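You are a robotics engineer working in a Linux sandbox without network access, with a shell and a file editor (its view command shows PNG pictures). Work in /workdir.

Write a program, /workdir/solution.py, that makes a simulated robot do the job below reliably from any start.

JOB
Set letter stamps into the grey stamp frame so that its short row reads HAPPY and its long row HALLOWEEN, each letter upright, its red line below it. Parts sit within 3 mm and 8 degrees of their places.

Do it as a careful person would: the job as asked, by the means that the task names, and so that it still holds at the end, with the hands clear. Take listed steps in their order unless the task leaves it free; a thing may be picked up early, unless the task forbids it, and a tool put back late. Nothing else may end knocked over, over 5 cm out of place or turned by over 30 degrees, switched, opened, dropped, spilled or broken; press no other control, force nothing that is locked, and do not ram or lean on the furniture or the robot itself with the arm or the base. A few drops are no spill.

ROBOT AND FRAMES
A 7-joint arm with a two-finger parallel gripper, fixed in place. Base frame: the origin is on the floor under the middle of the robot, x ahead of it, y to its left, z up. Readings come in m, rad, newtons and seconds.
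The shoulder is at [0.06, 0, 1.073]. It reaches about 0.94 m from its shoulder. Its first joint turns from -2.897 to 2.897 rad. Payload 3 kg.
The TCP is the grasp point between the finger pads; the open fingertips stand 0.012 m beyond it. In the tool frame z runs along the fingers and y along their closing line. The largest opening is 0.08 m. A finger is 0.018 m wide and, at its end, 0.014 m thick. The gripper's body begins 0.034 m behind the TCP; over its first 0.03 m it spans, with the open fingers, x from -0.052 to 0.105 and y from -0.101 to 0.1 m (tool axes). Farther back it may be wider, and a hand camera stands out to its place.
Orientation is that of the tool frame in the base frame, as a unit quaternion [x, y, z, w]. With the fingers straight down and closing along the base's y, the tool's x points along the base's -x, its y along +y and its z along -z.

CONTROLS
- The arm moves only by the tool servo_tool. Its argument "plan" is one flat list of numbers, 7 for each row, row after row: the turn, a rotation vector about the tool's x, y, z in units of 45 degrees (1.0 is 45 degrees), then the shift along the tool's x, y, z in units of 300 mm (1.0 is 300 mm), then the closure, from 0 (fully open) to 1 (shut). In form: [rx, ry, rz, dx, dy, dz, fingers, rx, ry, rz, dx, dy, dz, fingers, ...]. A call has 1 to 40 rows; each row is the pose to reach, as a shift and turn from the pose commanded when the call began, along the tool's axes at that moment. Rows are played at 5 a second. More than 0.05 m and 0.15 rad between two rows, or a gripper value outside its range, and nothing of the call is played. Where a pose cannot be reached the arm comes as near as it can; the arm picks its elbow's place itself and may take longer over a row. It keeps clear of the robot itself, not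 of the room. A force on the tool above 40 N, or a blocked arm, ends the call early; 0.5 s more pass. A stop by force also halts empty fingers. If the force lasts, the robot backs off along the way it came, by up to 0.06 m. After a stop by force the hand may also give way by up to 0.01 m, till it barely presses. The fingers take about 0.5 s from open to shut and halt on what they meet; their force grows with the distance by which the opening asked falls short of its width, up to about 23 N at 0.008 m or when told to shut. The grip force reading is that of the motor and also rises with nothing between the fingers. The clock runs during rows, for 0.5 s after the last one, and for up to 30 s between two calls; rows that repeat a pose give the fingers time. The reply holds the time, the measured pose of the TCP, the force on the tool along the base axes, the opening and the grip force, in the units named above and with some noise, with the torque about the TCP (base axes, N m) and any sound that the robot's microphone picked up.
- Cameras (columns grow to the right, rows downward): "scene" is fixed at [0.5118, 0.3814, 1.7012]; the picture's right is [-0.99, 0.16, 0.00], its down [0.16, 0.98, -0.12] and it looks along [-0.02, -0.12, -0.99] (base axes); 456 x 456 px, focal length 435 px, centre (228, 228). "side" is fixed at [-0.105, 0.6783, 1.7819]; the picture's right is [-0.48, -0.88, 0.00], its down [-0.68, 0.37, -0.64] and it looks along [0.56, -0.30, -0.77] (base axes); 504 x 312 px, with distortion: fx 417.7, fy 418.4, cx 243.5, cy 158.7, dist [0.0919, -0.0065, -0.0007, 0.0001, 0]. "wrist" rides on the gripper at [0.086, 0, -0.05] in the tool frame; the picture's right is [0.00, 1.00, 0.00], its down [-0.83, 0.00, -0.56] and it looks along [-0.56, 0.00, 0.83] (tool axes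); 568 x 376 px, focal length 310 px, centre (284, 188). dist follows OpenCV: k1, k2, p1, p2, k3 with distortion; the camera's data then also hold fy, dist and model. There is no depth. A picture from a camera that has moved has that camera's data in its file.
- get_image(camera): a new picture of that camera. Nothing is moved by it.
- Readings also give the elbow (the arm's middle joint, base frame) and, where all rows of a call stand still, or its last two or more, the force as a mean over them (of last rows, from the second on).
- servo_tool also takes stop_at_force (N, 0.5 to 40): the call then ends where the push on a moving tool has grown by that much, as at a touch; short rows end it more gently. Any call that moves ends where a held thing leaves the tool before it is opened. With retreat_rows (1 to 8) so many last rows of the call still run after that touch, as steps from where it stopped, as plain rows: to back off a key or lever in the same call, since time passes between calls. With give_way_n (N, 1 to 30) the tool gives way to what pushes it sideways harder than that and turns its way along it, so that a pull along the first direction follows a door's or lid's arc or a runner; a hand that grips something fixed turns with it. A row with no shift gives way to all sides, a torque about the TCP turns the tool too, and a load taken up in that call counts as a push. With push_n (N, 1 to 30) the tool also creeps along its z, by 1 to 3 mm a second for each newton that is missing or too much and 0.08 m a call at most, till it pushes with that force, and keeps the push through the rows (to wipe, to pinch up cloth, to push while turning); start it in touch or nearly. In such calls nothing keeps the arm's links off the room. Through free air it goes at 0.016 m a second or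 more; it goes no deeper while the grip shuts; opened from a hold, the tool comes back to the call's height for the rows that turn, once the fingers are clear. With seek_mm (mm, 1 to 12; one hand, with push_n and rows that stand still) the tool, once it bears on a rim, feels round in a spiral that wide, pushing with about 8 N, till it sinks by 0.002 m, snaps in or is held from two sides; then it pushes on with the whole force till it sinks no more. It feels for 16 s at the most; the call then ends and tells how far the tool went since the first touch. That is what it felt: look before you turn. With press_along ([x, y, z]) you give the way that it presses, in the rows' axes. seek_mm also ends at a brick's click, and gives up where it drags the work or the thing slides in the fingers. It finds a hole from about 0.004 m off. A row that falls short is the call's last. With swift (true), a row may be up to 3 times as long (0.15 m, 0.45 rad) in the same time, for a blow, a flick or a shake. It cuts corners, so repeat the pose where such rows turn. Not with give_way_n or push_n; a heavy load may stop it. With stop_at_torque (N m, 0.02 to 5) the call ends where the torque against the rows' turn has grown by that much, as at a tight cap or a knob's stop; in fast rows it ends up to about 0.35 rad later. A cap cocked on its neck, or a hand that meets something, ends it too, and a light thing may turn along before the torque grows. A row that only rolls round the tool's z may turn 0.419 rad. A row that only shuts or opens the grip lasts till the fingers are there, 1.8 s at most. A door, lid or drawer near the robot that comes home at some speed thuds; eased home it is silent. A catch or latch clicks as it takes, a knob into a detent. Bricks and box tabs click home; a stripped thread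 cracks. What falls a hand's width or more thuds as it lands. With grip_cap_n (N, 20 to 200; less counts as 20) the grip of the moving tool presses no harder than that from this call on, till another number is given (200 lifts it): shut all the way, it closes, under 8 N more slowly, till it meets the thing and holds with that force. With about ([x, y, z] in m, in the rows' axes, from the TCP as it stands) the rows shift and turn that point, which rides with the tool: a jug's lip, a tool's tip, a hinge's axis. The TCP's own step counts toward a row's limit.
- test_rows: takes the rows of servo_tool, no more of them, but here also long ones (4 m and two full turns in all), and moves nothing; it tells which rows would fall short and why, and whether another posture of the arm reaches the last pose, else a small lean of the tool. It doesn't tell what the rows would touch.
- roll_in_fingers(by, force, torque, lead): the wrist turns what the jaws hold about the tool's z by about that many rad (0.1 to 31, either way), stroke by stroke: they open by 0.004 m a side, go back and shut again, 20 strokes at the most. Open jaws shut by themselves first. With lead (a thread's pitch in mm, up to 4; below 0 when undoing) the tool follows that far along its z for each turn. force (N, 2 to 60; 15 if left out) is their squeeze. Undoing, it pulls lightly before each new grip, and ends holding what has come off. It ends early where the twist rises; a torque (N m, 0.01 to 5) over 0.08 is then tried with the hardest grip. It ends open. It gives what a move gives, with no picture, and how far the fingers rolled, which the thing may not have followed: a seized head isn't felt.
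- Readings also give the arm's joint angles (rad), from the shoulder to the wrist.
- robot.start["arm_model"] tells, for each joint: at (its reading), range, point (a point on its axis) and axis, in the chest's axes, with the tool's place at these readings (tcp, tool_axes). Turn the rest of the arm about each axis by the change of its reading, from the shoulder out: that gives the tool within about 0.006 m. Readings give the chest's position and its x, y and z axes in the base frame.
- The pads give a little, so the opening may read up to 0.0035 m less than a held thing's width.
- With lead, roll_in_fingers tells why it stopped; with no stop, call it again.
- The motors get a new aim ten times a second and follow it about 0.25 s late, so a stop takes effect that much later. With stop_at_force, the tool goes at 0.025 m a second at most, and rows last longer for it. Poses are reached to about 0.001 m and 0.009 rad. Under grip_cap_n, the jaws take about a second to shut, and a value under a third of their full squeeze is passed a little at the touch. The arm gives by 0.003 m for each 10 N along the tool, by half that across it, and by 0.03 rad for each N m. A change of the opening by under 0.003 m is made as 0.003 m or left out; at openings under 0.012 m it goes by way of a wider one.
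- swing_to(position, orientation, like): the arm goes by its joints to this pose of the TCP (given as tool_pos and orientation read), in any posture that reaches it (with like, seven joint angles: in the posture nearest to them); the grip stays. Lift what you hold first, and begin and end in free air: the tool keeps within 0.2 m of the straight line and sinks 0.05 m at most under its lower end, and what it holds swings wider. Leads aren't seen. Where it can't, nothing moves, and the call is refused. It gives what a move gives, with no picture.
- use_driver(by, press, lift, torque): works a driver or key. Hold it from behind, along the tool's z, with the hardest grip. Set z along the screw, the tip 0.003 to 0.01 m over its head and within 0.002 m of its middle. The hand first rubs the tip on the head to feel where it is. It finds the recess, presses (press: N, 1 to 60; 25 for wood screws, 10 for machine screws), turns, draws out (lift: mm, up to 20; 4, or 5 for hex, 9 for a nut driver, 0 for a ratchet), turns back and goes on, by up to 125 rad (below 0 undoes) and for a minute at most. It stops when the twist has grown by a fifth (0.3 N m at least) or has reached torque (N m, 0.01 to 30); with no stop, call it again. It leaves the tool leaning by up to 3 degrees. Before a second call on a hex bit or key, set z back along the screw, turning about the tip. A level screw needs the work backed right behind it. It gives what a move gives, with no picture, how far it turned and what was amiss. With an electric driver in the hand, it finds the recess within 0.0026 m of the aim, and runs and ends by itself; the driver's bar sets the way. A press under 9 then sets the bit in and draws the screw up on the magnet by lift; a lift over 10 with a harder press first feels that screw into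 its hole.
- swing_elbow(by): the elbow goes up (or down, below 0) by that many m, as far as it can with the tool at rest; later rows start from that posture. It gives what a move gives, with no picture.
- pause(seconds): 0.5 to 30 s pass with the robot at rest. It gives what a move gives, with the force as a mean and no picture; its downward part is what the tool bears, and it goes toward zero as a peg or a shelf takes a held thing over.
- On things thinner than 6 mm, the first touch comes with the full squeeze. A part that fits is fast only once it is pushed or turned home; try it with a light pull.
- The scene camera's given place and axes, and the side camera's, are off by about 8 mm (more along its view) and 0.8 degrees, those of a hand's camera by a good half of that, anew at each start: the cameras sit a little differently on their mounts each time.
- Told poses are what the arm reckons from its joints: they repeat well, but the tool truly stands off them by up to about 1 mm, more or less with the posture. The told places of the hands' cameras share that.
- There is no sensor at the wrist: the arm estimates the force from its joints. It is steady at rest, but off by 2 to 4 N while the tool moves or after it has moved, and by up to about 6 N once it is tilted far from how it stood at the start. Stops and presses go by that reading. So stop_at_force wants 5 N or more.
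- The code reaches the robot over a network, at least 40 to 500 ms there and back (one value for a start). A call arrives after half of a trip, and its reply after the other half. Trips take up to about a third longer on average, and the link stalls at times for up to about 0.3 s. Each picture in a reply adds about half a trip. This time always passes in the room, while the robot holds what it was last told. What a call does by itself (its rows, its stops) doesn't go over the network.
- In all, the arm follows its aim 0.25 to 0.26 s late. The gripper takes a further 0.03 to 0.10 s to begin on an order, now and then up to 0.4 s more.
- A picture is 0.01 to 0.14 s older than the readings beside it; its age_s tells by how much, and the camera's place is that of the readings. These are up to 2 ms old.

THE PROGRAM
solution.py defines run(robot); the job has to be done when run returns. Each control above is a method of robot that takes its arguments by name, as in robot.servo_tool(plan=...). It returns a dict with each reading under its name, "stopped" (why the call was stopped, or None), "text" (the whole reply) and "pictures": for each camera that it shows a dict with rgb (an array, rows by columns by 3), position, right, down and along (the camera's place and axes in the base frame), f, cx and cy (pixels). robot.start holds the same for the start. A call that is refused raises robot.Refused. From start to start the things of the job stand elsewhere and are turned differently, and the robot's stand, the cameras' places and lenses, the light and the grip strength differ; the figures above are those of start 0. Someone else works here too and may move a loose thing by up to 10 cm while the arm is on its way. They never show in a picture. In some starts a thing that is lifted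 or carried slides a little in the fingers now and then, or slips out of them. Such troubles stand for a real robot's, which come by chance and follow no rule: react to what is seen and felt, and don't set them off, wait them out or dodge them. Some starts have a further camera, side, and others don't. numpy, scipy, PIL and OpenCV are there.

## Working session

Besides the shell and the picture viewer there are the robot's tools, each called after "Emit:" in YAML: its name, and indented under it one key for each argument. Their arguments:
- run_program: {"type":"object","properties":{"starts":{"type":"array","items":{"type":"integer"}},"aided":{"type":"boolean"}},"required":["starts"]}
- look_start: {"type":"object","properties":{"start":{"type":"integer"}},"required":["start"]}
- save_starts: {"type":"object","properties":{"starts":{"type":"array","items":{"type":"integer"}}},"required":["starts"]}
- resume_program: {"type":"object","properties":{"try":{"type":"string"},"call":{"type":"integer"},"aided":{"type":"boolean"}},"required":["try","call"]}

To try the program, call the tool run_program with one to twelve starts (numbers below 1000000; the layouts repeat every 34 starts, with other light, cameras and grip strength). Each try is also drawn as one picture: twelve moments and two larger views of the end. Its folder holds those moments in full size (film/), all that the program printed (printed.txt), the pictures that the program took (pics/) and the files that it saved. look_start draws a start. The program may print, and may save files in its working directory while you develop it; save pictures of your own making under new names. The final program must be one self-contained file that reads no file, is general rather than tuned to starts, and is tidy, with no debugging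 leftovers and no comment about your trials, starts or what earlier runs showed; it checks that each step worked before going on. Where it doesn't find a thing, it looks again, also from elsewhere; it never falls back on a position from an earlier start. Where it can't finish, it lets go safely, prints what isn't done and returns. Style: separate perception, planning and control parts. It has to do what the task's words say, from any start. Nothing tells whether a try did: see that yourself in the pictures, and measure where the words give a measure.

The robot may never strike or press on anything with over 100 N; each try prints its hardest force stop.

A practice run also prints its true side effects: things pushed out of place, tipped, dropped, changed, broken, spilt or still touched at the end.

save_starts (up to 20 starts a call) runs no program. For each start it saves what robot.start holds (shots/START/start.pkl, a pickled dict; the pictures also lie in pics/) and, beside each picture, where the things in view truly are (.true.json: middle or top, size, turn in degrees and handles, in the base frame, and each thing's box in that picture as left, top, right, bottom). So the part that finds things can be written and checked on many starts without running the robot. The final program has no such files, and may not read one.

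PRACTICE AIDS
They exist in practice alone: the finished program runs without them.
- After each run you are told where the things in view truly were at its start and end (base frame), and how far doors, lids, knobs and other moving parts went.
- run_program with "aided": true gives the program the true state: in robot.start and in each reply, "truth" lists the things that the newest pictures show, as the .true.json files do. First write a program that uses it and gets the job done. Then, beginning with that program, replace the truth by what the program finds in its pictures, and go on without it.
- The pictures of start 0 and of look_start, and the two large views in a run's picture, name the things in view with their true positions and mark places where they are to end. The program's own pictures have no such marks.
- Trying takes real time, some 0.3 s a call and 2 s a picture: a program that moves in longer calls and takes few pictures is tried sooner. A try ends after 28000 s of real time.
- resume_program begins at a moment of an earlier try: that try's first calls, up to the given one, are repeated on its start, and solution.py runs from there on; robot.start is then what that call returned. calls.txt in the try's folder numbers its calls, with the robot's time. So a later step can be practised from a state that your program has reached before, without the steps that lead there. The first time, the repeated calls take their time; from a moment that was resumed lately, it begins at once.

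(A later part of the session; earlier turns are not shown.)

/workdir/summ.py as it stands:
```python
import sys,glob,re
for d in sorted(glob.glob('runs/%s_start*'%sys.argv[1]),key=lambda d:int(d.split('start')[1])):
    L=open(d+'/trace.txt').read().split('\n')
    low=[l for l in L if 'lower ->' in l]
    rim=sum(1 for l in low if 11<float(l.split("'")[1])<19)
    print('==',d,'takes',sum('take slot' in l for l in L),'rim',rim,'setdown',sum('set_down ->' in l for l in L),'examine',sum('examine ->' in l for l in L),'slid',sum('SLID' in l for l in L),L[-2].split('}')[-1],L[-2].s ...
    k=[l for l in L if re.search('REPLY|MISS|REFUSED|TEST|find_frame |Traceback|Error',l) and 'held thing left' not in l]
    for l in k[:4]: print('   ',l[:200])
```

```bash
cd /workdir && ls runs/027_start233 && python3 summ.py 027
```

```text
calls.txt
corr.npy
film
film.png
hold_044.pkl
hold_046.pkl
hold_058.pkl
hold_060.pkl
hold_072.pkl
hold_074.pkl
hold_086.pkl
hold_088.pkl
hold_100.pkl
hold_102.pkl
hold_113.pkl
hold_115.pkl
hold_127.pkl
hold_129.pkl
hold_141.pkl
hold_143.pkl
hold_155.pkl
hold_157.pkl
hold_169.pkl
hold_172.pkl
hold_185.pkl
hold_198.pkl
hold_201.pkl
hold_214.pkl
hold_216.pkl
hold_228.pkl
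hold_230.pkl
hold_242.pkl
hold_244.pkl
hold_256.pkl
hold_258.pkl
hold_276.pkl
hold_279.pkl
hold_294.pkl
hold_296.pkl
joints.txt
pics
printed.txt
solution.py
trace.txt
== runs/027_start216 takes 16 rim 1 setdown 2 examine 0 slid 0  cpu 44 real 485 282 459s
== runs/027_start224 takes 15 rim 0 setdown 1 examine 4 slid 0  cpu 78 real 594 292 568s
== runs/027_start227 takes 14 rim 3 setdown 0 examine 0 slid 0  cpu 42 real 499 254 487s
== runs/027_start228 takes 15 rim 0 setdown 1 examine 0 slid 1  cpu 41 real 527 256 516s
== runs/027_start229 takes 14 rim 0 setdown 0 examine 0 slid 0  cpu 40 real 460 247 412s
== runs/027_start230 takes 15 rim 1 setdown 1 examine 0 slid 2  cpu 42 real 528 258 495s
== runs/027_start231 takes 15 rim 0 setdown 0 examine 0 slid 0  cpu 40 real 481 247 487s
== runs/027_start232 takes 17 rim 6 setdown 2 examine 2 slid 0  cpu 55 real 578 311 588s
== runs/027_start233 takes 18 rim 0 setdown 3 examine 1 slid 1  cpu 51 real 535 307 560s
== runs/027_start234 takes 14 rim 3 setdown 0 examine 0 slid 1  cpu 38 real 482 248 484s
== runs/027_start235 takes 16 rim 1 setdown 1 examine 2 slid 0  cpu 46 real 536 282 575s
== runs/027_start236 takes 16 rim 1 setdown 2 examine 0 slid 0  cpu 52 real 558 280 580s
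```

View /workdir/runs/027_start233/film.png

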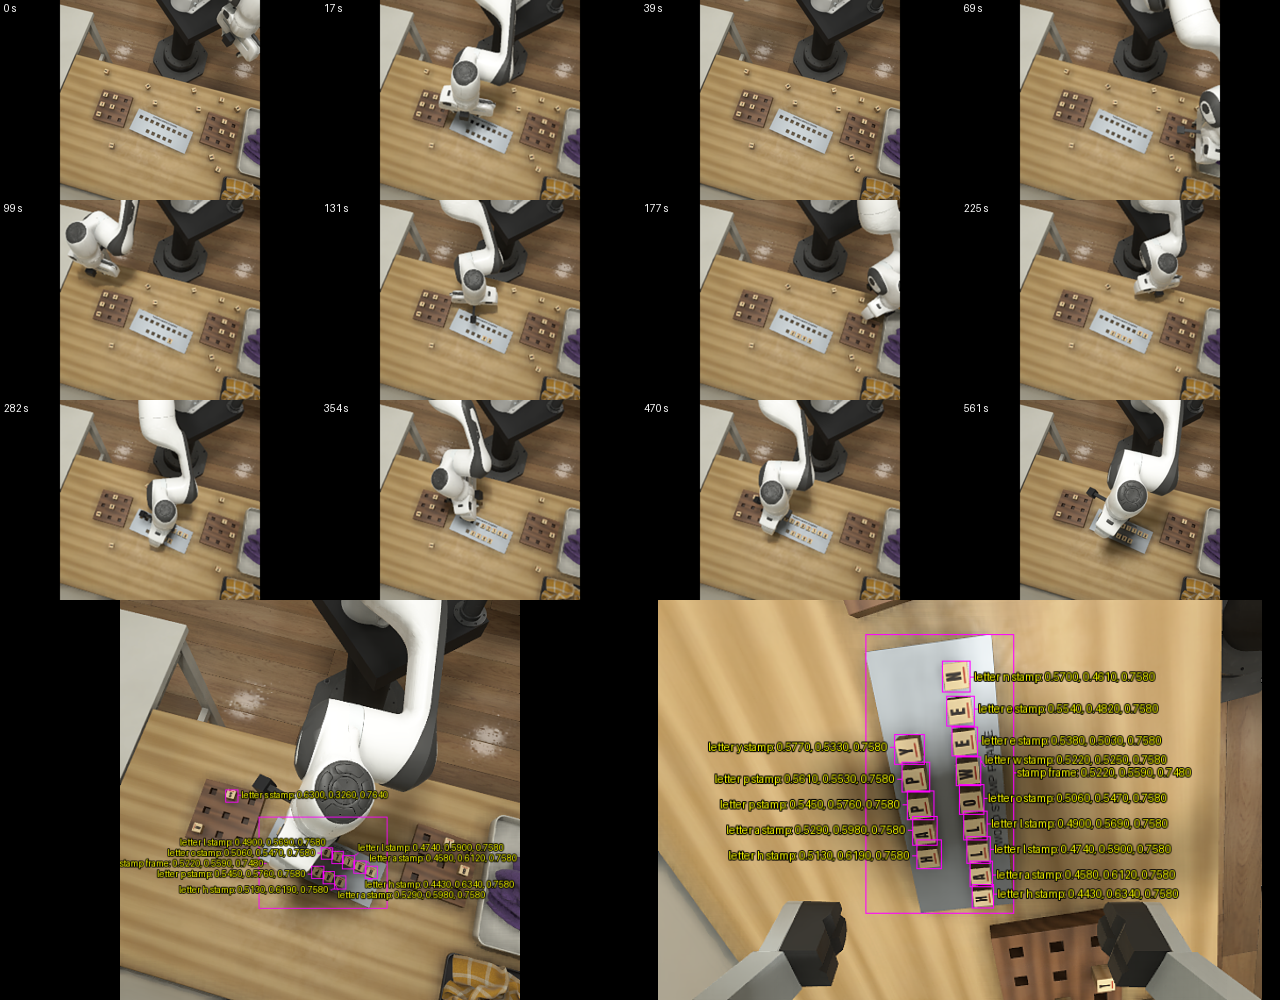

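```bash
cd /workdir && cat src/a_common.py src/b_view.py src/c_plates.py
```

```text
"""Sets letter stamps into the stamp frame so that it reads HAPPY / HALLOWEEN.

Parts: shapes and geometry, perception, planning, control, and the job that ties them together.
Lengths are in metres, angles in radians, and poses are 4 x 4 matrices in the base frame.
"""
from contextlib import contextmanager
from dataclasses import dataclass
from functools import cached_property, lru_cache
from itertools import chain, islice, product

import cv2
import numpy as np
from numpy.linalg import inv, norm
from scipy import ndimage
from scipy.optimize import least_squares
from scipy.spatial.transform import Rotation

# ======================================================================================
# Shapes and geometry
# ======================================================================================

SHORT_WORD, LONG_WORD = "HAPPY", "HALLOWEEN"
TEXT = SHORT_WORD + LONG_WORD

MM = 0.001
DEG = np.pi / 180
UP = np.array([0.0, 0.0, 1.0])

# A stamp is a cube (the head) on a narrower shank. Its own frame has the origin in the middle
# of the head, z towards the printed face and y towards the top of the letter.
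HEAD = 20 * MM
SHANK_WIDTH = 14 * MM
SHANK_LENGTH = 15 * MM
STAMP_SIZE = (HEAD, HEAD, HEAD + SHANK_LENGTH)
EDGE_ROUNDING = 0.25 * MM
SOCKET_WIDTH = 14.8 * MM
STAMP_BOXES = np.array([    # middle and half size of the head and of the shank
    [[0, 0, 0], [HEAD, HEAD, HEAD]],
    [[0, 0, -HEAD - SHANK_LENGTH], [SHANK_WIDTH, SHANK_WIDTH, SHANK_LENGTH]]]) / 2
STAMP_CORNERS = np.array([centre + half * signs for centre, half in STAMP_BOXES
                          for signs in product((-1, 1), repeat=3)])


@dataclass(frozen=True, eq=False)
class PlateShape:
    """A slab with sockets. Its own frame has the origin in the middle of its top."""
    half: np.ndarray
    height: float
    sockets: np.ndarray


def socket_row(count, pitch, y):
    return [[(i - (count - 1) / 2) * pitch, y, 0.0] for i in range(count)]


FRAME = PlateShape(np.array([135, 52]) * MM, 16 * MM,
                   np.array(socket_row(len(SHORT_WORD), 27, 28)
                            + socket_row(len(LONG_WORD), 27, -20)) * MM)
RACK = PlateShape(np.array([73, 73]) * MM, 22 * MM,
                  np.vstack([socket_row(3, 47, y) for y in (-47, 0, 47)]) * MM)


def make_pose(position=(0, 0, 0), rotation=None):
    pose = np.eye(4)
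    pose[:3, 3] = position
    if rotation is not None:
        pose[:3, :3] = rotation
    return pose


def turn(axis, angle):
    """Rotation matrix about the axis 'x', 'y' or 'z'."""
    i, j = {"x": (1, 2), "y": (2, 0), "z": (0, 1)}[axis]
    matrix = np.eye(3)
    matrix[i, i] = matrix[j, j] = np.cos(angle)
    matrix[j, i] = np.sin(angle)
    matrix[i, j] = -matrix[j, i]
    return matrix


def level_pose(position, yaw):
    return make_pose(position, turn("z", yaw))


def small_motion(vector):
    """Pose from a shift and a rotation vector."""
    return make_pose(vector[:3], cv2.Rodrigues(np.array(vector[3:6], float))[0])


def motion_vector(pose):
    return np.r_[pose[:3, 3], Rotation.from_matrix(pose[:3, :3]).as_rotvec()]


def place(pose):
    return pose[:3, 3]


def yaw_of(pose):
    return np.arctan2(pose[1, 0], pose[0, 0])


def shifted(pose, shift):
    return make_pose(place(pose) + shift, pose[:3, :3])


def aligned(pose, index):
    """The pose turned as little as possible to have one of its axes along the given base axis."""
    axis = pose[:3, np.abs(pose[index, :3]).argmax()]
    pivot = np.cross(axis, np.eye(3)[index]) * np.sign(axis[index])
    swing = Rotation.from_rotvec(pivot * np.arcsin(norm(pivot)) / (norm(pivot) + 1e-12))
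    return make_pose(place(pose), swing.as_matrix() @ pose[:3, :3])


def transform(pose, points):
    return np.asarray(points) @ pose[:3, :3].T + place(pose)


def wrap(angle, middle=0.0):
    return (angle - middle + np.pi) % (2 * np.pi) - np.pi + middle


def flat_distance(a, b):
    return norm((np.asarray(a) - b)[..., :2], axis=-1)


def lattice(*spans):
    return np.array(list(product(*spans)), float)


def box_distance(points, half):
    """Signed distance from points to a box about the origin."""
    excess = np.abs(points) - half
    return norm(np.maximum(excess, 0), axis=-1) + np.minimum(excess.max(axis=-1), 0)


@dataclass(eq=False)
class Plate:
    shape: PlateShape
    pose: np.ndarray

    @property
    def sockets(self):
        return transform(self.pose, self.shape.sockets)

    def outside(self, points):
        """How far points are beyond the plate's outline, seen from above."""
        return box_distance(transform(inv(self.pose), points)[..., :2], self.shape.half)


# ======================================================================================
# Perception: cameras and edges
# ======================================================================================

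def told_pose(picture):
    axes = np.array([picture["right"], picture["down"], picture["along"]], float).T
    left, _, right = np.linalg.svd(axes)
    return make_pose(picture["position"], left @ right)


def blurred(image, sigma):
    return cv2.GaussianBlur(image, (0, 0), sigma)


def disc(radius):
    return cv2.getStructuringElement(cv2.MORPH_ELLIPSE, (2 * int(round(radius)) + 1,) * 2)


def sample(image, pixels, interpolation=cv2.INTER_LINEAR):
    """Values of an image at an array of (column, row); zero outside it."""
    flat = np.asarray(pixels, np.float32).reshape(-1, 2)
    width = min(len(flat), 4096)
    rows = np.pad(flat, ((0, -len(flat) % width), (0, 0))).reshape(-1, width, 2)
    values = cv2.remap(image, rows, None, interpolation).reshape(-1, *image.shape[2:])
    return values[:len(flat)].reshape(np.shape(pixels)[:-1] + image.shape[2:])


def peaks(score, floor, radius, count):
    """(row, column) of the strongest local maxima."""
    cells = np.argwhere((score >= cv2.dilate(score, disc(radius))) & (score > floor))
    cells, found = cells[np.argsort(-score[tuple(cells.T)])], []
    while len(cells) and len(found) < count:
        found.append(tuple(cells[0]))
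        cells = cells[norm(cells - cells[0], axis=1) > radius]
    return found


class Grid:
    """A raster on the x-y plane of a pose, centred on it: columns run along x, rows along y."""

    def __init__(self, pose, half, cell):
        self.pose, self.cell = pose, cell
        self.middle = np.round(np.broadcast_to(half, 2) / cell).astype(int)
        self.size = tuple(2 * self.middle + 1)

    def point(self, row, column):
        x, y = (column - self.middle[0]) * self.cell, (row - self.middle[1]) * self.cell
        return transform(self.pose, np.stack([x, y, np.zeros_like(x)], axis=-1))

    def pixel(self, points):
        return transform(inv(self.pose), points)[..., :2] / self.cell + self.middle

    @cached_property
    def points(self):
        return self.point(*np.indices(self.size[::-1]))


class View:
    """A picture with its camera. `correction` leads from the told camera pose to the true one."""

    def __init__(self, picture, told, correction):
        self.rgb = np.asarray(picture["rgb"], np.float32)
        self.told, self.correction = told, correction
        self.lens = np.array([[picture["f"], 0, picture["cx"] - 0.5],
                              [0, picture["f"], picture["cy"] - 0.5], [0, 0, 1]])
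        self.clear = np.zeros(self.rgb.shape[:2], np.float32)
        self.clear[2:-2, 2:-2] = 1

    @property
    def pose(self):
        return self.told @ self.correction

    @cached_property
    def log(self):
        """Log colour, in which a shadow is a mere offset."""
        return np.log(self.rgb + 12)

    @cached_property
    def smooth(self):
        return blurred(self.rgb, 0.6)

    @cached_property
    def edge_field(self):
        """Sharp edges as vectors up to 1 long, at twice the angle of their normals."""
        detail = blurred(self.log, 0.9) - blurred(self.log, 3.5)
        dy, dx = np.gradient(detail, axis=(0, 1))
        tensor = blurred(np.dstack([(dx * dx - dy * dy).mean(axis=2), (2 * dx * dy).mean(axis=2),
                                    (dx * dx + dy * dy).mean(axis=2)]), 1.0)
        return tensor[..., :2] / (cv2.dilate(tensor[..., 2], disc(3))[..., None] + 1e-4)

    def project(self, points):
        rays = transform(inv(self.pose), points) @ self.lens.T
        return rays[..., :2] / np.maximum(rays[..., 2:], 1e-3)

    def at_height(self, point, z):
        """The point at height z on the line of sight through `point`."""
        eye = place(self.pose)
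        return eye + (point - eye) * (z - eye[2]) / (point[2] - eye[2])

    def sees(self, points):
        return sample(self.clear, self.project(points)) > 0.99

    def shows_well(self, point):
        """Whether a stamp's face at this point could be read."""
        around = point + lattice((-HEAD, HEAD), (-HEAD, HEAD), [0])
        return self.sees(around).all() and self.resolution(make_pose(point)).min() > 1.1

    def hide(self, corners, margin):
        """Marks what lies behind a convex body as unseen."""
        hull = cv2.convexHull(np.round(self.project(corners)).clip(-9999, 9999).astype(np.int32))
        cv2.fillConvexPoly(self.clear, hull, 0)
        cv2.polylines(self.clear, [hull], True, 0, 2 * margin + 1)

    def resolution(self, pose):
        """Pixels per millimetre across lines along the pose's y and x axes."""
        pixels = self.project(transform(pose, [[0, 0, 0], [MM, 0, 0], [0, MM, 0]]))
        steps = pixels[1:] - pixels[0]
        return abs(np.linalg.det(steps)) / (norm(steps, axis=1)[::-1] + 1e-9)

    def rectify(self, image, grid):
        to_camera = (inv(self.pose) @ grid.pose)[:3, [0, 1, 3]]
        to_plane = np.diag([grid.cell, grid.cell, 1.0])
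        to_plane[:2, 2] = -grid.middle * grid.cell
        return cv2.warpPerspective(image, self.lens @ to_camera @ to_plane, grid.size,
                                   flags=cv2.INTER_LINEAR | cv2.WARP_INVERSE_MAP)

    def edge_pixels(self, points, directions):
        """Pixels and picture normals of points on straight edges."""
        pixels = self.project(points)
        along = self.project(points + MM * directions) - pixels
        along /= norm(along, axis=-1, keepdims=True) + 1e-9
        return pixels, along[..., ::-1] * [1, -1]


def triangulate(sightings):
    """Where the lines of sight of several (view, point) meet."""
    across, targets = [], []
    for view, point in sightings:
        sight = point - place(view.pose)
        across.append(np.eye(3) - np.outer(sight, sight) / (sight @ sight))
        targets.append(across[-1] @ point)
    return np.linalg.solve(sum(across) + 1e-3 * np.eye(3), sum(targets) + 1e-3 * sightings[0][1])


class EdgeMatch:
    """For points on a model's edges, the nearest strong edges in a view within `reach` pixels."""

    def __init__(self, view, pose, points, directions, reach):
        pixels, normals = view.edge_pixels(transform(pose, points), directions @ pose[:3, :3].T)
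        steps = np.arange(-reach - 0.75, reach + 0.76, 0.25)
        lines = pixels[:, None] + normals[:, None] * steps[:, None]
        along = normals[:, None, ::-1] * [1, -1]
        colour = sum(sample(view.smooth, lines + k * along, cv2.INTER_CUBIC)
                     for k in (-1.5, 0, 1.5)) / 3
        steps = steps[3:-3]
        level = colour.mean(axis=(1, 2))[:, None] + 12
        contrast = norm(colour[:, 6:] - colour[:, :-6], axis=2) / level
        best = np.argmax(contrast * np.exp(-0.5 * (steps / reach) ** 2), axis=1)
        strength = contrast[np.arange(len(best)), best]
        weight = np.maximum(contrast - 0.6 * strength[:, None], 0)
        weight *= np.abs(steps - steps[best, None]) < 1.6
        offset = (weight * steps).sum(axis=1) / (weight.sum(axis=1) + 1e-9)
        self.visible = sample(view.clear, lines[:, [0, -1]]).min(axis=1) > 0.99
        self.found = self.visible & (strength > 0.06)
        self.view, self.points, self.normals = view, points[self.found], normals[self.found]
        self.pixels = (pixels + normals * offset[:, None])[self.found]

    def errors(self, pose):
        pixels = self.view.project(transform(pose, self.points))
        return ((pixels - self.pixels) * self.normals).sum(axis=1)

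    def agreeing(self, pose, tolerance=0.8):
        """Which of the model's points lie on a picture edge."""
        agree = self.found.copy()
        agree[self.found] = np.abs(self.errors(pose)) < tolerance
        return agree


def softened(errors, scale):
    """Residuals whose squares add up to a Cauchy loss."""
    return np.sign(errors) * np.sqrt(np.log1p((errors / scale) ** 2))


def solve(residuals, count):
    """Least squares from zero for `count` unknowns of the order of a thousandth."""
    def in_thousandths(x):
        return residuals(x * 1e-3)
    return least_squares(in_thousandths, np.zeros(count), ftol=1e-4, max_nfev=20).x * 1e-3


# ======================================================================================
# Perception: the frame and the racks
# ======================================================================================

def masked_correlation(image, valid, template, weight):
    """Normalised correlation over the valid pixels, lowered where much is unseen."""
    def total(picture, kernel):
        return cv2.filter2D(picture, -1, kernel, borderType=cv2.BORDER_CONSTANT)
    weight = weight / weight.sum()
    seen = np.maximum(total(valid, weight), 1e-3)
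    mean_i = total(image * valid, weight) / seen
    mean_t = total(valid, template * weight) / seen
    spread_i = total(image * image * valid, weight) / seen - mean_i ** 2
    spread_t = mean_t - mean_t ** 2
    shared = total(image * valid, template * weight) / seen - mean_i * mean_t
    score = shared / np.sqrt((np.maximum(spread_i, 0) + 2e-3) * np.maximum(spread_t, 0.05))
    return score * np.clip(seen / 0.5, 0, 1)


def plate_cue(view, shape):
    """A picture that is high on such a plate: the frame is grey, the racks reddish."""
    red, green, blue = np.moveaxis(view.log, 2, 0)
    return blue - red if shape is FRAME else (red - green) - 0.5 * (green - blue)


@lru_cache
def plate_template(shape, cell):
    points = Grid(np.eye(4), shape.half + 14 * MM, cell).points
    inside = box_distance(points[..., :2], shape.half) < 0
    to_socket = np.abs(points[:, :, None] - shape.sockets).max(axis=3).min(axis=2)
    if shape is FRAME:
        template, weight = inside & (to_socket > SOCKET_WIDTH / 2), 1 + (to_socket < HEAD / 2)
    else:
        template, weight = inside, to_socket > 0.8 * HEAD
    return template.astype(np.float32), weight.astype(np.float32)


def search_plates(view, shape, centre, half, yaws, cell, count=1):
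    """The best places for a level plate within `half` of `centre`, as (score, Plate)."""
    cue, found = plate_cue(view, shape), []
    pixels_per_cell = view.resolution(make_pose(centre)).mean() * cell / MM
    cue = blurred(cue, max(0.4 * pixels_per_cell, 0.3))
    for yaw in yaws:
        grid = Grid(level_pose(centre, yaw), shape.half + 14 * MM + half, cell)
        valid = (view.rectify(view.clear, grid) > 0.99).astype(np.float32)
        score = masked_correlation(view.rectify(cue, grid), valid, *plate_template(shape, cell))
        found += [(score[peak], Plate(shape, level_pose(grid.point(*peak), yaw)))
                  for peak in peaks(score, 0.2, 5, count)]
    best = []
    for score, plate in sorted(found, key=lambda entry: -entry[0]):
        if all(other.outside(place(plate.pose)) > shape.half.min() * 0.8 for _, other in best):
            best.append((score, plate))
    return best[:count]


def search_plate_near(view, plate, half):
    """The best (score, Plate) close to an expected plate."""
    yaws = yaw_of(plate.pose) + np.arange(-6, 6.1, 1.5) * DEG
    found = search_plates(view, plate.shape, place(plate.pose), half, yaws, 1.5 * MM)
    return found[0] if found else (0.0, plate)


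def plates_in_overview(view, shape, heights, count, least_score):
    """Plates anywhere in a wide view, with their tops at one of the heights, best first."""
    yaws = np.arange(0, 360 if shape is FRAME else 90, 10) * DEG
    rough = []
    for z in heights:
        centre = view.at_height(transform(view.pose, UP), z)
        rough += search_plates(view, shape, centre, 0.5, yaws, 6 * MM, count)
    rough.sort(key=lambda entry: -entry[0])
    fine = [search_plate_near(view, plate, 15 * MM) for _, plate in rough[:count]]
    fine.sort(key=lambda entry: -entry[0])
    return [plate for score, plate in fine if score > least_score]


def rectangle_edges(centre, half, fractions_x, fractions_y):
    """Rows of (point, direction) along the sides of a level rectangle."""
    x, y, z = centre
    return ([[x + f * half[0], y + side * half[1], z, 1, 0, 0]
             for side in (-1, 1) for f in fractions_x]
            + [[x + side * half[0], y + f * half[1], z, 0, 1, 0]
               for side in (-1, 1) for f in fractions_y])


def frame_edges(view, pose, filled=()):
    """Points and directions along the visible edges of the frame and of the stamps set in it."""
    rows = rectangle_edges((0, 0, 0), FRAME.half, np.linspace(-0.96, 0.96, 36),
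                           np.linspace(-0.9, 0.9, 16))
    for slot, socket in enumerate(FRAME.sockets):
        height, half, fractions = ((HEAD, HEAD / 2 - EDGE_ROUNDING, (-0.4, 0.4)) if slot in filled
                                   else (0, SOCKET_WIDTH / 2, (-0.55, 0, 0.55)))
        rows += rectangle_edges(socket + UP * height, (half, half), fractions, fractions)
    points, directions = np.hsplit(np.array(rows, float), 2)
    sight = transform(inv(pose), place(view.pose)) - points
    rays = points + sight / sight[:, 2:] * np.linspace(2 * MM, HEAD, 5)[:, None, None]
    free = np.ones(len(points), bool)
    for slot in filled:
        free &= box_distance(rays - FRAME.sockets[slot] - UP * HEAD / 2, HEAD / 2).min(axis=0) > MM
    return points[free], directions[free]


def fit_frame(view, pose, slack=3 * MM, filled=()):
    """Refines the frame's pose on its edges. Gives the pose and the share of edges that agree."""
    def moved(x):
        return pose @ level_pose(x[:3], x[3])
    change, (points, directions) = np.zeros(4), frame_edges(view, pose, filled)
    widest = max(2.5, view.resolution(pose).max() * slack / MM)
    for reach in (widest, max(widest / 2, 2.5), 2.5):
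        match = EdgeMatch(view, moved(change), points, directions, reach)
        change += solve(lambda x: np.r_[softened(match.errors(moved(change + x)), reach / 5),
                                        (change + x) / [slack, slack, slack, 10 * slack]], 4)
    agree, crosswise = match.agreeing(moved(change)), directions[:, 1] > 0
    share = min(agree[part].sum() / max(match.visible[part].sum(), 12)
                for part in (crosswise, ~crosswise))
    return moved(change), share


def frame_in_overview(view, rough):
    return fit_frame(view, fit_frame(view, rough, 12 * MM)[0], 12 * MM)[0]


def frame_near(view, expected, half, filled=(), rises=(0,)):
    """The frame's pose in a view from close by, or None.

    It is sought within `half` of the expected pose, and higher than that by each of the rises.
    """
    yaws, found = yaw_of(expected) + np.arange(-48, 49, 8) * DEG, []
    for rise in rises:
        found += search_plates(view, FRAME, place(expected) + UP * rise, half, yaws, 4 * MM)
    for _, plate in sorted(found, key=lambda entry: -entry[0])[:3]:
        pose = search_plate_near(view, plate, 10 * MM)[1].pose
        for slack in (8 * MM, 3 * MM):
            pose, share = fit_frame(view, pose, slack, filled)
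        if share > 0.3:
            return pose
    return None


def calibrate_camera(views, poses):
    """The hand camera's correction and the frame's pose, from the frame as seen in each view."""
    edges = frame_edges(views[0], poses[0])
    matches = [EdgeMatch(view, pose, *edges, 4) for view, pose in zip(views, poses)]

    def apply(x):
        for view in views:
            view.correction = small_motion(x[:6])
        return poses[0] @ level_pose(x[6:9], x[9])

    def residuals(x, scale):
        frame = apply(x)
        errors = np.concatenate([match.errors(frame) for match in matches])
        return np.r_[softened(errors, scale) * scale, x[:6] / 0.005]
    state = np.zeros(10)
    for scale in (30, 2):
        state += solve(lambda x: residuals(state + x, scale), 10)
    for reach in (4, 2.5):
        matches = [EdgeMatch(view, apply(state), *edges, reach) for view in views]
        state += solve(lambda x: residuals(state + x, reach / 4), 10)
    return small_motion(state[:6]), apply(state)
```

```bash
cd /workdir && cat src/d_letters.py src/e_stamps.py src/f_overview.py src/g_bench.py
```

```text
# ======================================================================================
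# Perception: the printed faces of standing stamps
# ======================================================================================

# The type face as outlines (x, y, x, y, ...) in tenths of a millimetre. It includes letters
# that the words don't need, so that they aren't taken for ones that they do.
GLYPHS = {
    "A": [[-32, -42, -21, 76, 17, 76, 28, -42, 8, -42, 6, -22, -9, -22, -11, -42],
          [-7, -5, 4, -5, -2, 54]],
    "B": [[-28, -42, -28, 76, 1, 76, 16, 73, 25, 63, 27, 38, 17, 23, 26, 13, 28, -20, 20, -37,
           8, -42], [-6, 31, 5, 34, 5, 55, -6, 58], [-6, -22, 6, -19, 6, 9, -6, 13]],
    "E": [[-24, -42, -24, 76, 22, 76, 22, 55, -2, 55, -2, 29, 21, 29, 21, 9, -2, 9, -2, -21,
           23, -21, 23, -42]],
    "H": [[-30, -42, -30, 76, -8, 76, -8, 32, 5, 32, 5, 76, 27, 76, 27, -42, 5, -42, 5, 13,
           -8, 13, -8, -42]],
    "L": [[-23, -42, -23, 76, -1, 76, -1, -23, 23, -23, 23, -42]],
    "N": [[-29, -42, -29, 76, -6, 76, 7, 20, 7, 76, 28, 76, 28, -42, 6, -42, -7, 16, -7, -42]],
    "O": [[-29, -18, -29, 52, -22, 69, -10, 75, 6, 75, 19, 68, 25, 53, 25, -19, 19, -34, 6, -41,
           -10, -41, -22, -34], [-8, -16, -8, 50, -2, 56, 4, 50, 4, -16, -2, -22]],
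    "P": [[-28, -42, -28, 76, 10, 76, 22, 68, 27, 55, 27, 23, 18, 9, 7, 5, -6, 5, -6, -42],
          [-6, 25, 2, 25, 6, 32, 6, 49, 2, 55, -6, 55]],
    "R": [[-28, -42, -28, 76, 14, 76, 26, 65, 29, 47, 28, 30, 19, 20, 27, 9, 27, -42, 5, -42,
           5, 8, -5, 12, -5, -42], [-5, 31, 6, 34, 6, 53, -5, 56]],
    "S": [[-3, -41, -19, -36, -27, -21, -28, 1, -8, 1, -8, -16, -1, -22, 5, -18, 6, -7, 0, 6,
           -24, 30, -28, 48, -26, 61, -19, 71, -2, 75, 19, 68, 24, 58, 25, 42, 6, 42, 5, 51,
           -2, 56, -8, 51, -7, 42, 21, 14, 26, 0, 26, -17, 18, -36]],
    "T": [[-12, -42, -12, 54, -26, 54, -26, 76, 24, 76, 24, 54, 10, 54, 10, -42]],
    "W": [[-34, -42, -47, 76, -26, 76, -19, 2, -11, 76, 9, 76, 17, 2, 23, 76, 44, 76, 32, -42,
           6, -42, -1, 14, -8, -42]],
    "Y": [[-12, -42, -12, -1, -30, 76, -10, 76, -2, 38, 6, 76, 27, 76, 9, -1, 9, -42]],
}
RED_LINE = [[-60, -74, -60, -62, 60, -62, 60, -74]]
LETTERS = "".join(GLYPHS)
FACE_HALF = 8.5 * MM
FACE_CELL = 0.5 * MM


@lru_cache
def printed_faces():
    """Darkness and redness of each letter's face."""
    size = Grid(np.eye(4), FACE_HALF, FACE_CELL).size

    def filled(outlines):
        fine = np.zeros(np.multiply(size, 5), np.float32)
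        cv2.fillPoly(fine, [np.reshape(line, (-1, 2)) + len(fine) // 2 for line in outlines], 1)
        return cv2.resize(fine, size, interpolation=cv2.INTER_AREA)
    line = filled(RED_LINE)
    return np.array([np.dstack([0.8 * ink + 0.66 * line, 0.04 * ink + 0.48 * line])
                     for ink in map(filled, GLYPHS.values())])


def unit_patterns(patches):
    """Two-channel patches as unit vectors, free of an even or evenly sloping light."""
    size = patches.shape[-2]
    basis = np.vstack([np.ones(size * size), np.indices((size, size)).reshape(2, -1) - size // 2])
    basis /= norm(basis, axis=1, keepdims=True)
    flat = patches.reshape(len(patches), -1, 2)
    flat = (flat - basis.T @ (basis @ flat)).reshape(len(patches), -1)
    return flat / (norm(flat, axis=1, keepdims=True) + 1e-6)


def face_templates(resolution):
    sigma = 0.6 * MM / FACE_CELL / np.maximum(resolution, 0.3)
    return ndimage.gaussian_filter(printed_faces(), (0, sigma[1], sigma[0], 0), mode="constant")


def face_colours(view, faces, step=1):
    points = Grid(np.eye(4), FACE_HALF, FACE_CELL).points[step - 1::step, step - 1::step]
    pixels = view.project(np.array([transform(face, points) for face in faces]))
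    return np.maximum(sample(view.rgb, pixels, cv2.INTER_CUBIC), 0) + 1


def evenly_lit(rgb):
    """Patches of faces without the shadows that show in the blank strips beside the letter."""
    y, x = lattice(*[np.linspace(-1, 1, rgb.shape[1])] * 2).T
    basis = np.array([x ** i * y ** j for i, j in product(range(2), range(4))]).T
    blank = np.abs(x) > 0.75
    light = basis @ (np.linalg.pinv(basis[blank]) @ np.log(rgb).reshape(len(rgb), -1, 3)[:, blank])
    return rgb / np.exp(light).reshape(rgb.shape)


def darkness_and_redness(rgb):
    rgb = rgb / rgb.mean(axis=(1, 2), keepdims=True)
    return np.stack([-rgb[..., 1], 1.5 * (rgb[..., 0] - rgb[..., 1])], axis=-1)


@dataclass
class Face:
    pose: np.ndarray    # middle of the face, at the height that its apparent size tells
    letter: str
    score: float        # correlation with that letter
    margin: float       # how much worse the next best letter fits, as a ratio of squared errors
    resolution: float


def read_face(view, pose):
    """Aligns a roughly placed face with the letter that fits it best, whatever blur and gamma."""
    def moved(x):
        sight = place(view.pose) - place(pose)
        return shifted(pose @ level_pose([x[0] * MM, x[1] * MM, 0], x[2] / 6), sight * x[3] / 12)
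    templates = unit_patterns(face_templates(view.resolution(pose)))
    for probe in (0.6, 0.4, 0.25, 0.25, 0.25):
        steps = np.vstack([np.zeros(4), probe * np.eye(4), -probe * np.eye(4)])
        rgb = evenly_lit(face_colours(view, [moved(step) for step in steps]))
        rgb = np.concatenate([rgb, [rgb[0] ** 1.5, blurred(rgb[0], 0.8)]])
        patterns = unit_patterns(darkness_and_redness(rgb))
        slopes = np.vstack([(patterns[1:5] - patterns[5:9]) / (2 * probe),
                            patterns[9:] - patterns[0]]).T
        gaps = (templates - patterns[0]).T
        changes = np.linalg.solve(slopes.T @ slopes + 5e-4 * np.eye(6), slopes.T @ gaps)
        errors = ((gaps - slopes @ changes) ** 2).sum(axis=0)
        best, second = np.argsort(errors)[:2]
        pose = moved(np.clip(changes[:, best], -2 * probe, 2 * probe))
    return Face(pose, LETTERS[best], 1 - errors[best] / 2, errors[second] / errors[best],
                view.resolution(pose).min())


def rough_face(view, spot):
    """The pose of a face round a dark spot, turned by its red line; None if there is none."""
    resolution = view.resolution(make_pose(spot))
    if resolution.min() < 0.6:
        return None

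    def best_of(guesses, templates):
        stress_line = [1, 3]
        patterns = unit_patterns(darkness_and_redness(face_colours(view, guesses, 2)) * stress_line)
        scores = (patterns @ unit_patterns(templates[:, 1::2, 1::2] * stress_line).T).max(axis=1)
        return guesses[scores.argmax()], scores.max()
    pose, score = best_of([level_pose(spot, yaw) @ make_pose([0, y * MM, 0])
                           for yaw in np.arange(0, 360, 15) * DEG for y in range(-5, 4)],
                          face_templates(np.array([0.7, 0.7])).mean(axis=0, keepdims=True))
    if score < 0.45:
        return None
    pose, score = best_of([pose @ level_pose([x * MM / 2, y * MM / 2, 0], yaw * 6 * DEG)
                           for x, y, yaw in product(range(-3, 4), range(-1, 2), range(-2, 3))],
                          face_templates(np.minimum(resolution, 1.2)))
    return pose if score > 0.6 else None


def find_faces(view, centre, half, expected=()):
    """Printed faces that look up, at about the height of `centre` and within `half` of it.

    They are looked for at dark spots and at the expected places.
    """
    grid = Grid(make_pose(centre), half, MM)
    green = view.rectify(view.log[..., 1], grid)
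    darkness = blurred(cv2.morphologyEx(green, cv2.MORPH_BLACKHAT, disc(6)), 2.5)
    darkness *= cv2.erode(view.rectify(view.clear, grid), disc(6))
    faces = []
    for spot in [grid.point(*peak) for peak in peaks(darkness, 0.1, 7, 80)] + list(expected):
        if any(norm(view.at_height(place(f.pose), spot[2]) - spot) < 0.6 * HEAD for f in faces):
            continue
        pose = rough_face(view, spot)
        if pose is None:
            continue
        face = read_face(view, pose)
        if 0.88 < face.score < 0.97:    # it may have settled at a wrong size
            sight = place(view.pose) - place(face.pose)
            face = max((read_face(view, shifted(face.pose, k * sight)) for k in (-0.07, 0, 0.07)),
                       key=lambda reading: reading.score)
        corners = transform(face.pose, lattice((-7, 7), (-8, 8), [0]) * MM)
        if face.score > 0.93 and view.sees(corners).all():
            faces.append(face)
    return faces


# ======================================================================================
# Perception: stamps by their edges, fallen over or in the hand
# ======================================================================================

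# by how many degrees the shank of a fallen stamp may point upward
FLAT_TILTS, LEANING_TILTS = (0, 90), (-75, -60, -45, -30, -15, 20, 40, 60)
STAMP_EDGES = np.array([
    [*(centre + (half - EDGE_ROUNDING) * np.insert(signs, axis, fraction)), *np.eye(3)[axis]]
    for (centre, half), axis in product(STAMP_BOXES, range(3))
    for signs in product((-1.0, 1.0), repeat=2)
    for fraction in np.linspace(-0.7, 0.7, round(half[axis] / (2.2 * MM)))])


def visible_edges(view, pose):
    """Points and directions along those edges of a stamp that it doesn't hide itself."""
    points, directions = np.hsplit(STAMP_EDGES, 2)
    sight = transform(inv(pose), place(view.pose)) - points
    sight /= norm(sight, axis=1, keepdims=True)
    rays = points + sight * np.array([0.5, 2, 4, 7, 11, 16, 22])[:, None, None] * MM
    gaps = [box_distance(rays - centre, half) for centre, half in STAMP_BOXES]
    free = np.min(gaps, axis=(0, 1)) > -EDGE_ROUNDING
    return points[free], directions[free]


def search_stamp(views, trials, step):
    """Of trials (rotation, positions `step` apart), the pose whose edges the views show best."""
    middle = make_pose(trials[0][1].mean(axis=0))
    scores = np.zeros((len(trials), len(trials[0][1])))
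    for view in views:
        sigma = max(0.4 * step / MM * view.resolution(middle).max(), 0.5)
        edges = blurred(view.edge_field * view.clear[..., None], sigma)
        to_camera = view.lens @ inv(view.pose)[:3]
        for (rotation, positions), score in zip(trials, scores):
            points, directions = visible_edges(view, make_pose(place(middle), rotation))
            points, directions = points @ rotation.T, directions @ rotation.T
            x, y = view.edge_pixels(place(middle) + points, directions)[1].T
            rays = (transform(to_camera, positions).astype(np.float32)[:, None]
                    + (points @ to_camera[:, :3].T).astype(np.float32))
            found = sample(edges, rays[..., :2] / rays[..., 2:]).reshape(len(positions), -1)
            score += found @ np.column_stack([x * x - y * y, 2 * x * y]).ravel() / len(points)
    trial, position = np.unravel_index(scores.argmax(), scores.shape)
    return make_pose(trials[trial][1][position], trials[trial][0])


def fit_stamp(views, pose, axes, slack):
    """Refines a stamp's pose, with this slack along and about the axes. Gives it and its fit."""
    def moved(x):
        pivot = make_pose(place(pose), axes)
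        return pivot @ small_motion(x) @ inv(pivot) @ pose

    def residuals(x):
        errors = np.concatenate([match.errors(moved(change + x)) for match in matches])
        return np.r_[softened(errors, reach / 4), (change + x) / slack]
    change = np.zeros(6)
    for reach in (4, 3, 2.5):
        matches = [EdgeMatch(view, moved(change), *visible_edges(view, moved(change)), reach)
                   for view in views]
        change = change + solve(residuals, 6)
    agreeing = sum(match.agreeing(moved(change), 1.0).sum() for match in matches)
    visible = sum(match.visible.sum() for match in matches)
    return moved(change), agreeing / max(visible, 30 * len(views))


def find_fallen(views, centre, half, support, tilts):
    """The likeliest pose of a stamp that rests there at about one of the tilts, and its fit."""
    spots = centre * [1, 1, 0] + lattice(*[np.arange(-half, half, 2 * MM)] * 2, [0])
    grid = Grid(make_pose(centre), half + 2 * HEAD, MM)
    relief, trials = support(grid.points).astype(np.float32), []
    body = np.vstack([middle + size * lattice(*[(-1, 0, 1)] * 3) for middle, size in STAMP_BOXES])
    for tilt in tilts:
        for yaw in range(0, 360 if tilt < 90 else 90, 10):
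            rotation = turn("z", yaw * DEG) @ turn("y", (90 + tilt) * DEG)
            points = body @ rotation.T
            under = sample(relief, grid.pixel(spots)[:, None] + points[:, :2] / grid.cell,
                           cv2.INTER_NEAREST)
            heights = (under - points[:, 2]).max(axis=1)
            trials.append((rotation, spots + heights[:, None] * UP))
    pose = search_stamp(views, trials, 2 * MM)
    positions = place(pose) + lattice(range(-3, 4), range(-3, 4), range(-4, 5)) * MM
    trials = [(turn("z", yaw) @ pose[:3, :3] @ turn("y", tilt), positions)
              for yaw, tilt in lattice((-4, 0, 4), range(-12, 13, 6)) * DEG]
    fits = [fit_stamp(views, guess, np.eye(3), np.array([3, 3, 3, 40, 40, 100]) * 1e-3)
            for guess in (pose, search_stamp(views, trials, MM))]
    pose, fit = max(fits, key=lambda entry: entry[1])
    flat = aligned(pose, 2)
    return (flat if norm(flat[:3, :3] - pose[:3, :3]) < 0.2 else pose), fit


def surface_points(view, pose):
    """The points of a stamp, in its own frame, that the pixels of a view show."""
    corners = view.project(transform(pose, STAMP_CORNERS))
    (left, top), (right, bottom) = corners.min(axis=0) - 2, corners.max(axis=0) + 2
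    pixels = lattice(np.arange(left, right), np.arange(top, bottom), [1])
    pixels = pixels[sample(cv2.erode(view.clear, disc(1)), pixels[:, :2]) > 0.99]
    camera = inv(pose) @ view.pose
    rays = pixels @ (camera[:3, :3] @ inv(view.lens)).T
    depths = np.full(len(rays), np.inf)
    for centre, half in STAMP_BOXES:
        walls = [(centre + side * (half + 0.3 * MM) - place(camera)) / rays for side in (-1, 1)]
        enter, leave = np.min(walls, axis=0).max(axis=1), np.max(walls, axis=0).min(axis=1)
        depths = np.where(enter < leave, np.minimum(depths, enter), depths)
    hits = np.isfinite(depths)
    return place(camera) + rays[hits] * depths[hits, None]


class HoldTracker:
    """Follows a stamp in the fingers by its looks at the moment when they shut on it."""

    def __init__(self, view, tool, expected):
        slack = np.array([0.3, 0.6, 0.3, 1, 2, 2]) * 1e-3
        pose = fit_stamp([view], tool @ expected, tool[:3, :3], slack)[0]
        self.first_hold = inv(tool) @ pose
        self.points = surface_points(view, pose)
        self.pixels, self.edge_field = view.project(transform(pose, self.points)), view.edge_field

    def slid(self, slide):
        """The hold after a slide along the tool's x and z and a turn between the pads."""
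        return make_pose(place(self.first_hold) + [slide[0], 0, slide[1]],
                         turn("y", slide[2]) @ self.first_hold[:3, :3])

    def best_slide(self, view, tool, slides, sigma, every):
        """Of the slides, the one that explains the view best, and its mismatch."""
        known = sample(blurred(self.edge_field, sigma), self.pixels[::every])
        poses = view.lens @ (inv(view.pose) @ tool)[:3] @ np.array(list(map(self.slid, slides)))
        rays = self.points[::every] @ poses[..., :3].transpose(0, 2, 1) + poses[:, None, :, 3]
        found = sample(blurred(view.edge_field, sigma), rays[..., :2] / rays[..., 2:])
        matches = np.tensordot(found, known) / (norm(found, axis=(1, 2)) * norm(known) + 1e-9)
        return slides[matches.argmax()], 1 - matches.max()

    def measure(self, view, tool):
        """The stamp's pose in the tool frame, by the simplest slide that explains the view."""
        unit = np.array([MM, MM, 4 * DEG])
        still = self.best_slide(view, tool, np.zeros((1, 3)), 0.6, 1)
        downward = np.outer(np.arange(-4, 14, 0.1), [-tool[2, 0], -tool[2, 2], 0]) * unit
        sunk = self.best_slide(view, tool, downward, 0.6, 1)
        anyhow = lattice(range(-8, 9), range(-4, 14), range(-9, 10)) * unit
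        free = self.best_slide(view, tool, anyhow, 2.0, 11)
        for step in (0.6, 0.3, 0.15, 0.08):
            nearby = lattice(*[range(-2, 3)] * 3) * unit * step
            free = self.best_slide(view, tool, free[0] + nearby, 0.6, 1)
        return next(self.slid(slide) for slide, mismatch in (still, sunk, free)
                    if mismatch < free[1] + 0.08)


# ======================================================================================
# Perception: the whole table, from the scene camera
# ======================================================================================

CLUTTER_HEIGHTS = (50 * MM, 85 * MM)    # assumed for unknown things, at their rims and within


class Overview:
    """What a wide view tells about the table that the frame lies on."""

    def __init__(self, view, frame):
        self.view, self.frame = view, frame
        self.grid = Grid(shifted(frame.pose, -UP * FRAME.height), (0.75, 0.55), 2 * MM)
        beside_frame = np.abs(frame.outside(self.grid.points) - 45 * MM) < 30 * MM
        wood = np.median(view.rectify(view.log, self.grid)[beside_frame], axis=0)
        difference = blurred(view.log, 0.7) - wood
        light = difference.mean(axis=2)
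        self.wooden = (norm(difference - light[..., None], axis=2) < 0.16) * view.clear
        even = cv2.morphologyEx(light, cv2.MORPH_GRADIENT, disc(1)) < 0.11
        self.like_table = self.wooden * even * (light > -0.45)
        regions = ndimage.label(self.depth_in(self.flat(self.like_table) > 0.5) > 5 * MM)[0]
        shares = np.bincount(regions[beside_frame], minlength=regions.max() + 1)
        main = (shares[regions] > 0.05 * beside_frame.sum()) & (regions > 0)
        self.bare = self.depth_in(~main) <= 5 * MM

    def flat(self, image, height=0.0):
        """The image on the grid, for what is at that height over the table."""
        lifted = Grid(shifted(self.grid.pose, UP * height), self.grid.middle * self.grid.cell,
                      self.grid.cell)
        return self.view.rectify(image, lifted)

    def depth_in(self, mask):
        """For each cell, the distance to the nearest one that is not in the mask."""
        return cv2.distanceTransform(mask.astype(np.uint8), cv2.DIST_L2, 5) * self.grid.cell

    def at(self, layer, points):
        return sample(layer, self.grid.pixel(points).clip(0, 2 * self.grid.middle))

    @cached_property
    def openness(self):
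        """How far the bare table reaches round each cell, specks aside."""
        return self.depth_in(blurred(self.bare.astype(np.float32), 2) > 0.6)

    @cached_property
    def racks(self):
        found = plates_in_overview(self.view, RACK, [self.grid.pose[2, 3] + RACK.height], 5, 0.48)
        return [rack for rack in found
                if self.view.rectify(self.wooden, Grid(rack.pose, RACK.half, 5 * MM)).mean() > 0.5
                and self.at(self.from_front, rack.sockets).min() > 0
                and self.frame.outside(rack.sockets).min() > 0]

    @cached_property
    def from_front(self):
        """How far each cell is behind the table's edge that faces the robot."""
        hull = cv2.convexHull(cv2.findNonZero(self.bare.astype(np.uint8)))
        corners = self.grid.point(*cv2.approxPolyDP(hull, 4, True)[:, 0, ::-1].T)
        inward = np.cross(UP, np.roll(corners, -1, axis=0) - corners)
        front = np.argmax(((corners - SHOULDER) * inward).sum(axis=1))
        distance = (self.grid.points - corners[front]) @ inward[front] / norm(inward[front])
        return distance.astype(np.float32)

    @cached_property
    def from_plates(self):
        return np.min([plate.outside(self.grid.points) for plate in [self.frame, *self.racks]], 0)

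    @cached_property
    def from_clutter(self):
        """Signed distance from what is unseen, or too bulky for a stamp and not a plate."""
        other = (self.from_front > 8 * MM) & (self.from_plates > 12 * MM) & ~self.bare
        core = self.depth_in(other) > 25 * MM
        foreign = self.flat(self.wooden) + self.flat(self.wooden, CLUTTER_HEIGHTS[0]) < 0.5
        other = core | (other & foreign & (self.depth_in(~core) < 35 * MM))
        other = self.depth_in(self.depth_in(~other) < 12 * MM) > 12 * MM
        return self.depth_in(~other) - self.depth_in(other)

    @cached_property
    def leads(self):
        """Places of small things on the table, the most distinct first."""
        small = ~self.bare & (self.from_front > 8 * MM) & (self.from_plates > 10 * MM)
        small &= (self.from_clutter > 4 * MM) & (blurred(self.flat(self.wooden), 3) > 0.4)
        size = blurred(self.depth_in(small), 2)
        return [self.view.at_height(self.grid.point(*peak), self.grid.pose[2, 3] + HEAD)
                for peak in peaks(size, 4 * MM, 10, 40)]


# ======================================================================================
# Perception: what is known about the table and the things on it
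# ======================================================================================

@dataclass(eq=False)
class Stamp:
    pose: np.ndarray
    letter: str = ""        # not known while the stamp lies fallen
    margin: float = 0.0     # how clearly the letter was read

    @property
    def top(self):
        return transform(self.pose, UP * HEAD / 2)


class Bench:
    def __init__(self, frame_pose):
        self.frame = Plate(FRAME, frame_pose)
        self.z = frame_pose[2, 3] - FRAME.height
        self.overview = None
        self.stamps = []
        self.failed_grasps = []

    @property
    def plates(self):
        return [self.frame, *self.overview.racks]

    def slot_pose(self, slot):
        """Where the stamp for the letter TEXT[slot] belongs."""
        return self.frame.pose @ make_pose(FRAME.sockets[slot] + UP * HEAD / 2)

    def slot_of(self, stamp):
        """The slot in which a stamp sits as it should, or None."""
        slot = int(flat_distance(self.frame.sockets, place(stamp.pose)).argmin())
        error = motion_vector(inv(self.slot_pose(slot)) @ stamp.pose)
        # Down in its socket a stamp has under 1 mm of play: more than that is the camera's error.
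        fits = abs(error[2]) < 3 * MM and norm(error[:2]) < 5 * MM and norm(error[3:]) < 7 * DEG
        return slot if fits and stamp.letter == TEXT[slot] else None

    def filled_slots(self):
        return set(map(self.slot_of, self.stamps)) - {None}

    def open_slots(self):
        return sorted(set(range(len(TEXT))) - self.filled_slots())

    def loose_stamps(self):
        return [stamp for stamp in self.stamps if self.slot_of(stamp) is None]

    def missing(self):
        """How many of the stamps that the words need are not accounted for."""
        letters = [stamp.letter for stamp in self.stamps]
        lacking = sum(max(TEXT.count(letter) - letters.count(letter), 0) for letter in set(TEXT))
        return lacking - letters.count("")

    def stamps_near(self, point, radius):
        return [stamp for stamp in self.stamps if flat_distance(place(stamp.pose), point) < radius]

    def stamps_at(self, pose):
        """The known stamps that leave no room for another with this pose."""
        return [stamp for stamp in self.stamps_near(place(pose), 0.75 * HEAD)
                if abs(stamp.pose[2, 3] - pose[2, 3]) < 0.85 * HEAD]

    def failures_at(self, pose):
        return [tool for tool in self.failed_grasps if norm(place(tool) - place(pose)) < HEAD]

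    def hopeless(self, pose):
        """Whether it is no use to try again for a stamp there."""
        return len(self.failures_at(pose)) >= 8

    def forget(self, stamps):
        self.stamps = [stamp for stamp in self.stamps if stamp not in stamps]

    def move_frame(self, pose):
        for stamp in self.stamps:
            if self.frame.outside(place(stamp.pose)) < 0:
                stamp.pose = pose @ inv(self.frame.pose) @ stamp.pose
        self.frame = Plate(FRAME, pose)

    def ground(self, points):
        """The height of the table or plate under each point."""
        return self.z + np.max([(plate.outside(points) < 0) * plate.shape.height
                                for plate in self.plates], axis=0)

    def support(self, points):
        """The height on which a stamp could lie at each point: the ground, or a set stamp."""
        on_stamp = [flat_distance(points, self.frame.sockets[slot]) < 0.4 * HEAD
                    for slot in self.filled_slots()]
        return self.ground(points) + HEAD * np.any(on_stamp, axis=0)

    def standing_pose(self, view, face):
        """The pose of the stamp with this face: in a socket, on the ground or on another stamp."""
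        top = place(face.pose)
        ground = self.ground(top)
        for z in ground + np.array([0, SHANK_LENGTH, SHANK_LENGTH + HEAD]) + HEAD:
            if abs(z - top[2]) < 7 * MM:
                top = view.at_height(top, z)
        return level_pose(top - UP * HEAD / 2, yaw_of(face.pose))

    def note_faces(self, view, centre, half):
        """Records the standing stamps that a view shows round `centre`, and gives them."""
        seen, expected = [], [stamp.top for stamp in self.stamps_near(centre, half)]
        for face in find_faces(view, np.r_[centre[:2], self.z + 2 * HEAD], half, expected):
            if face.resolution < 0.85:
                continue
            pose = self.standing_pose(view, face)
            known = self.stamps_at(pose)
            stamp = known[0] if known else Stamp(pose)
            if face.margin > min(stamp.margin, 2):
                stamp.letter, stamp.margin = face.letter, face.margin
            stamp.pose = pose
            self.forget(known)
            self.stamps.append(stamp)
            seen.append(stamp)
        return seen

    def note_fallen(self, views, centre, half, tilts, least_fit):
        """Records a fallen stamp round `centre`. Tells whether the views showed one."""
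        pose, fit = find_fallen(views, centre, half, self.support, tilts)
        if self.overview.at(self.overview.from_clutter, place(pose)) < -5 * MM:
            least_fit += 0.13   # among folds and rims, edges line up by chance
        if fit < least_fit or self.stamps_at(pose) or self.hopeless(pose):
            return False
        self.stamps.append(Stamp(pose))
        return True

    def hide_stamps(self, view, seen):
        """Masks the known stamps, but for set ones that weren't seen and may lie under another."""
        for stamp in self.loose_stamps() + seen:
            corners = transform(stamp.pose, STAMP_CORNERS)
            if transform(inv(view.pose), corners)[:, 2].min() > 10 * MM:
                view.hide(corners, 2)
```

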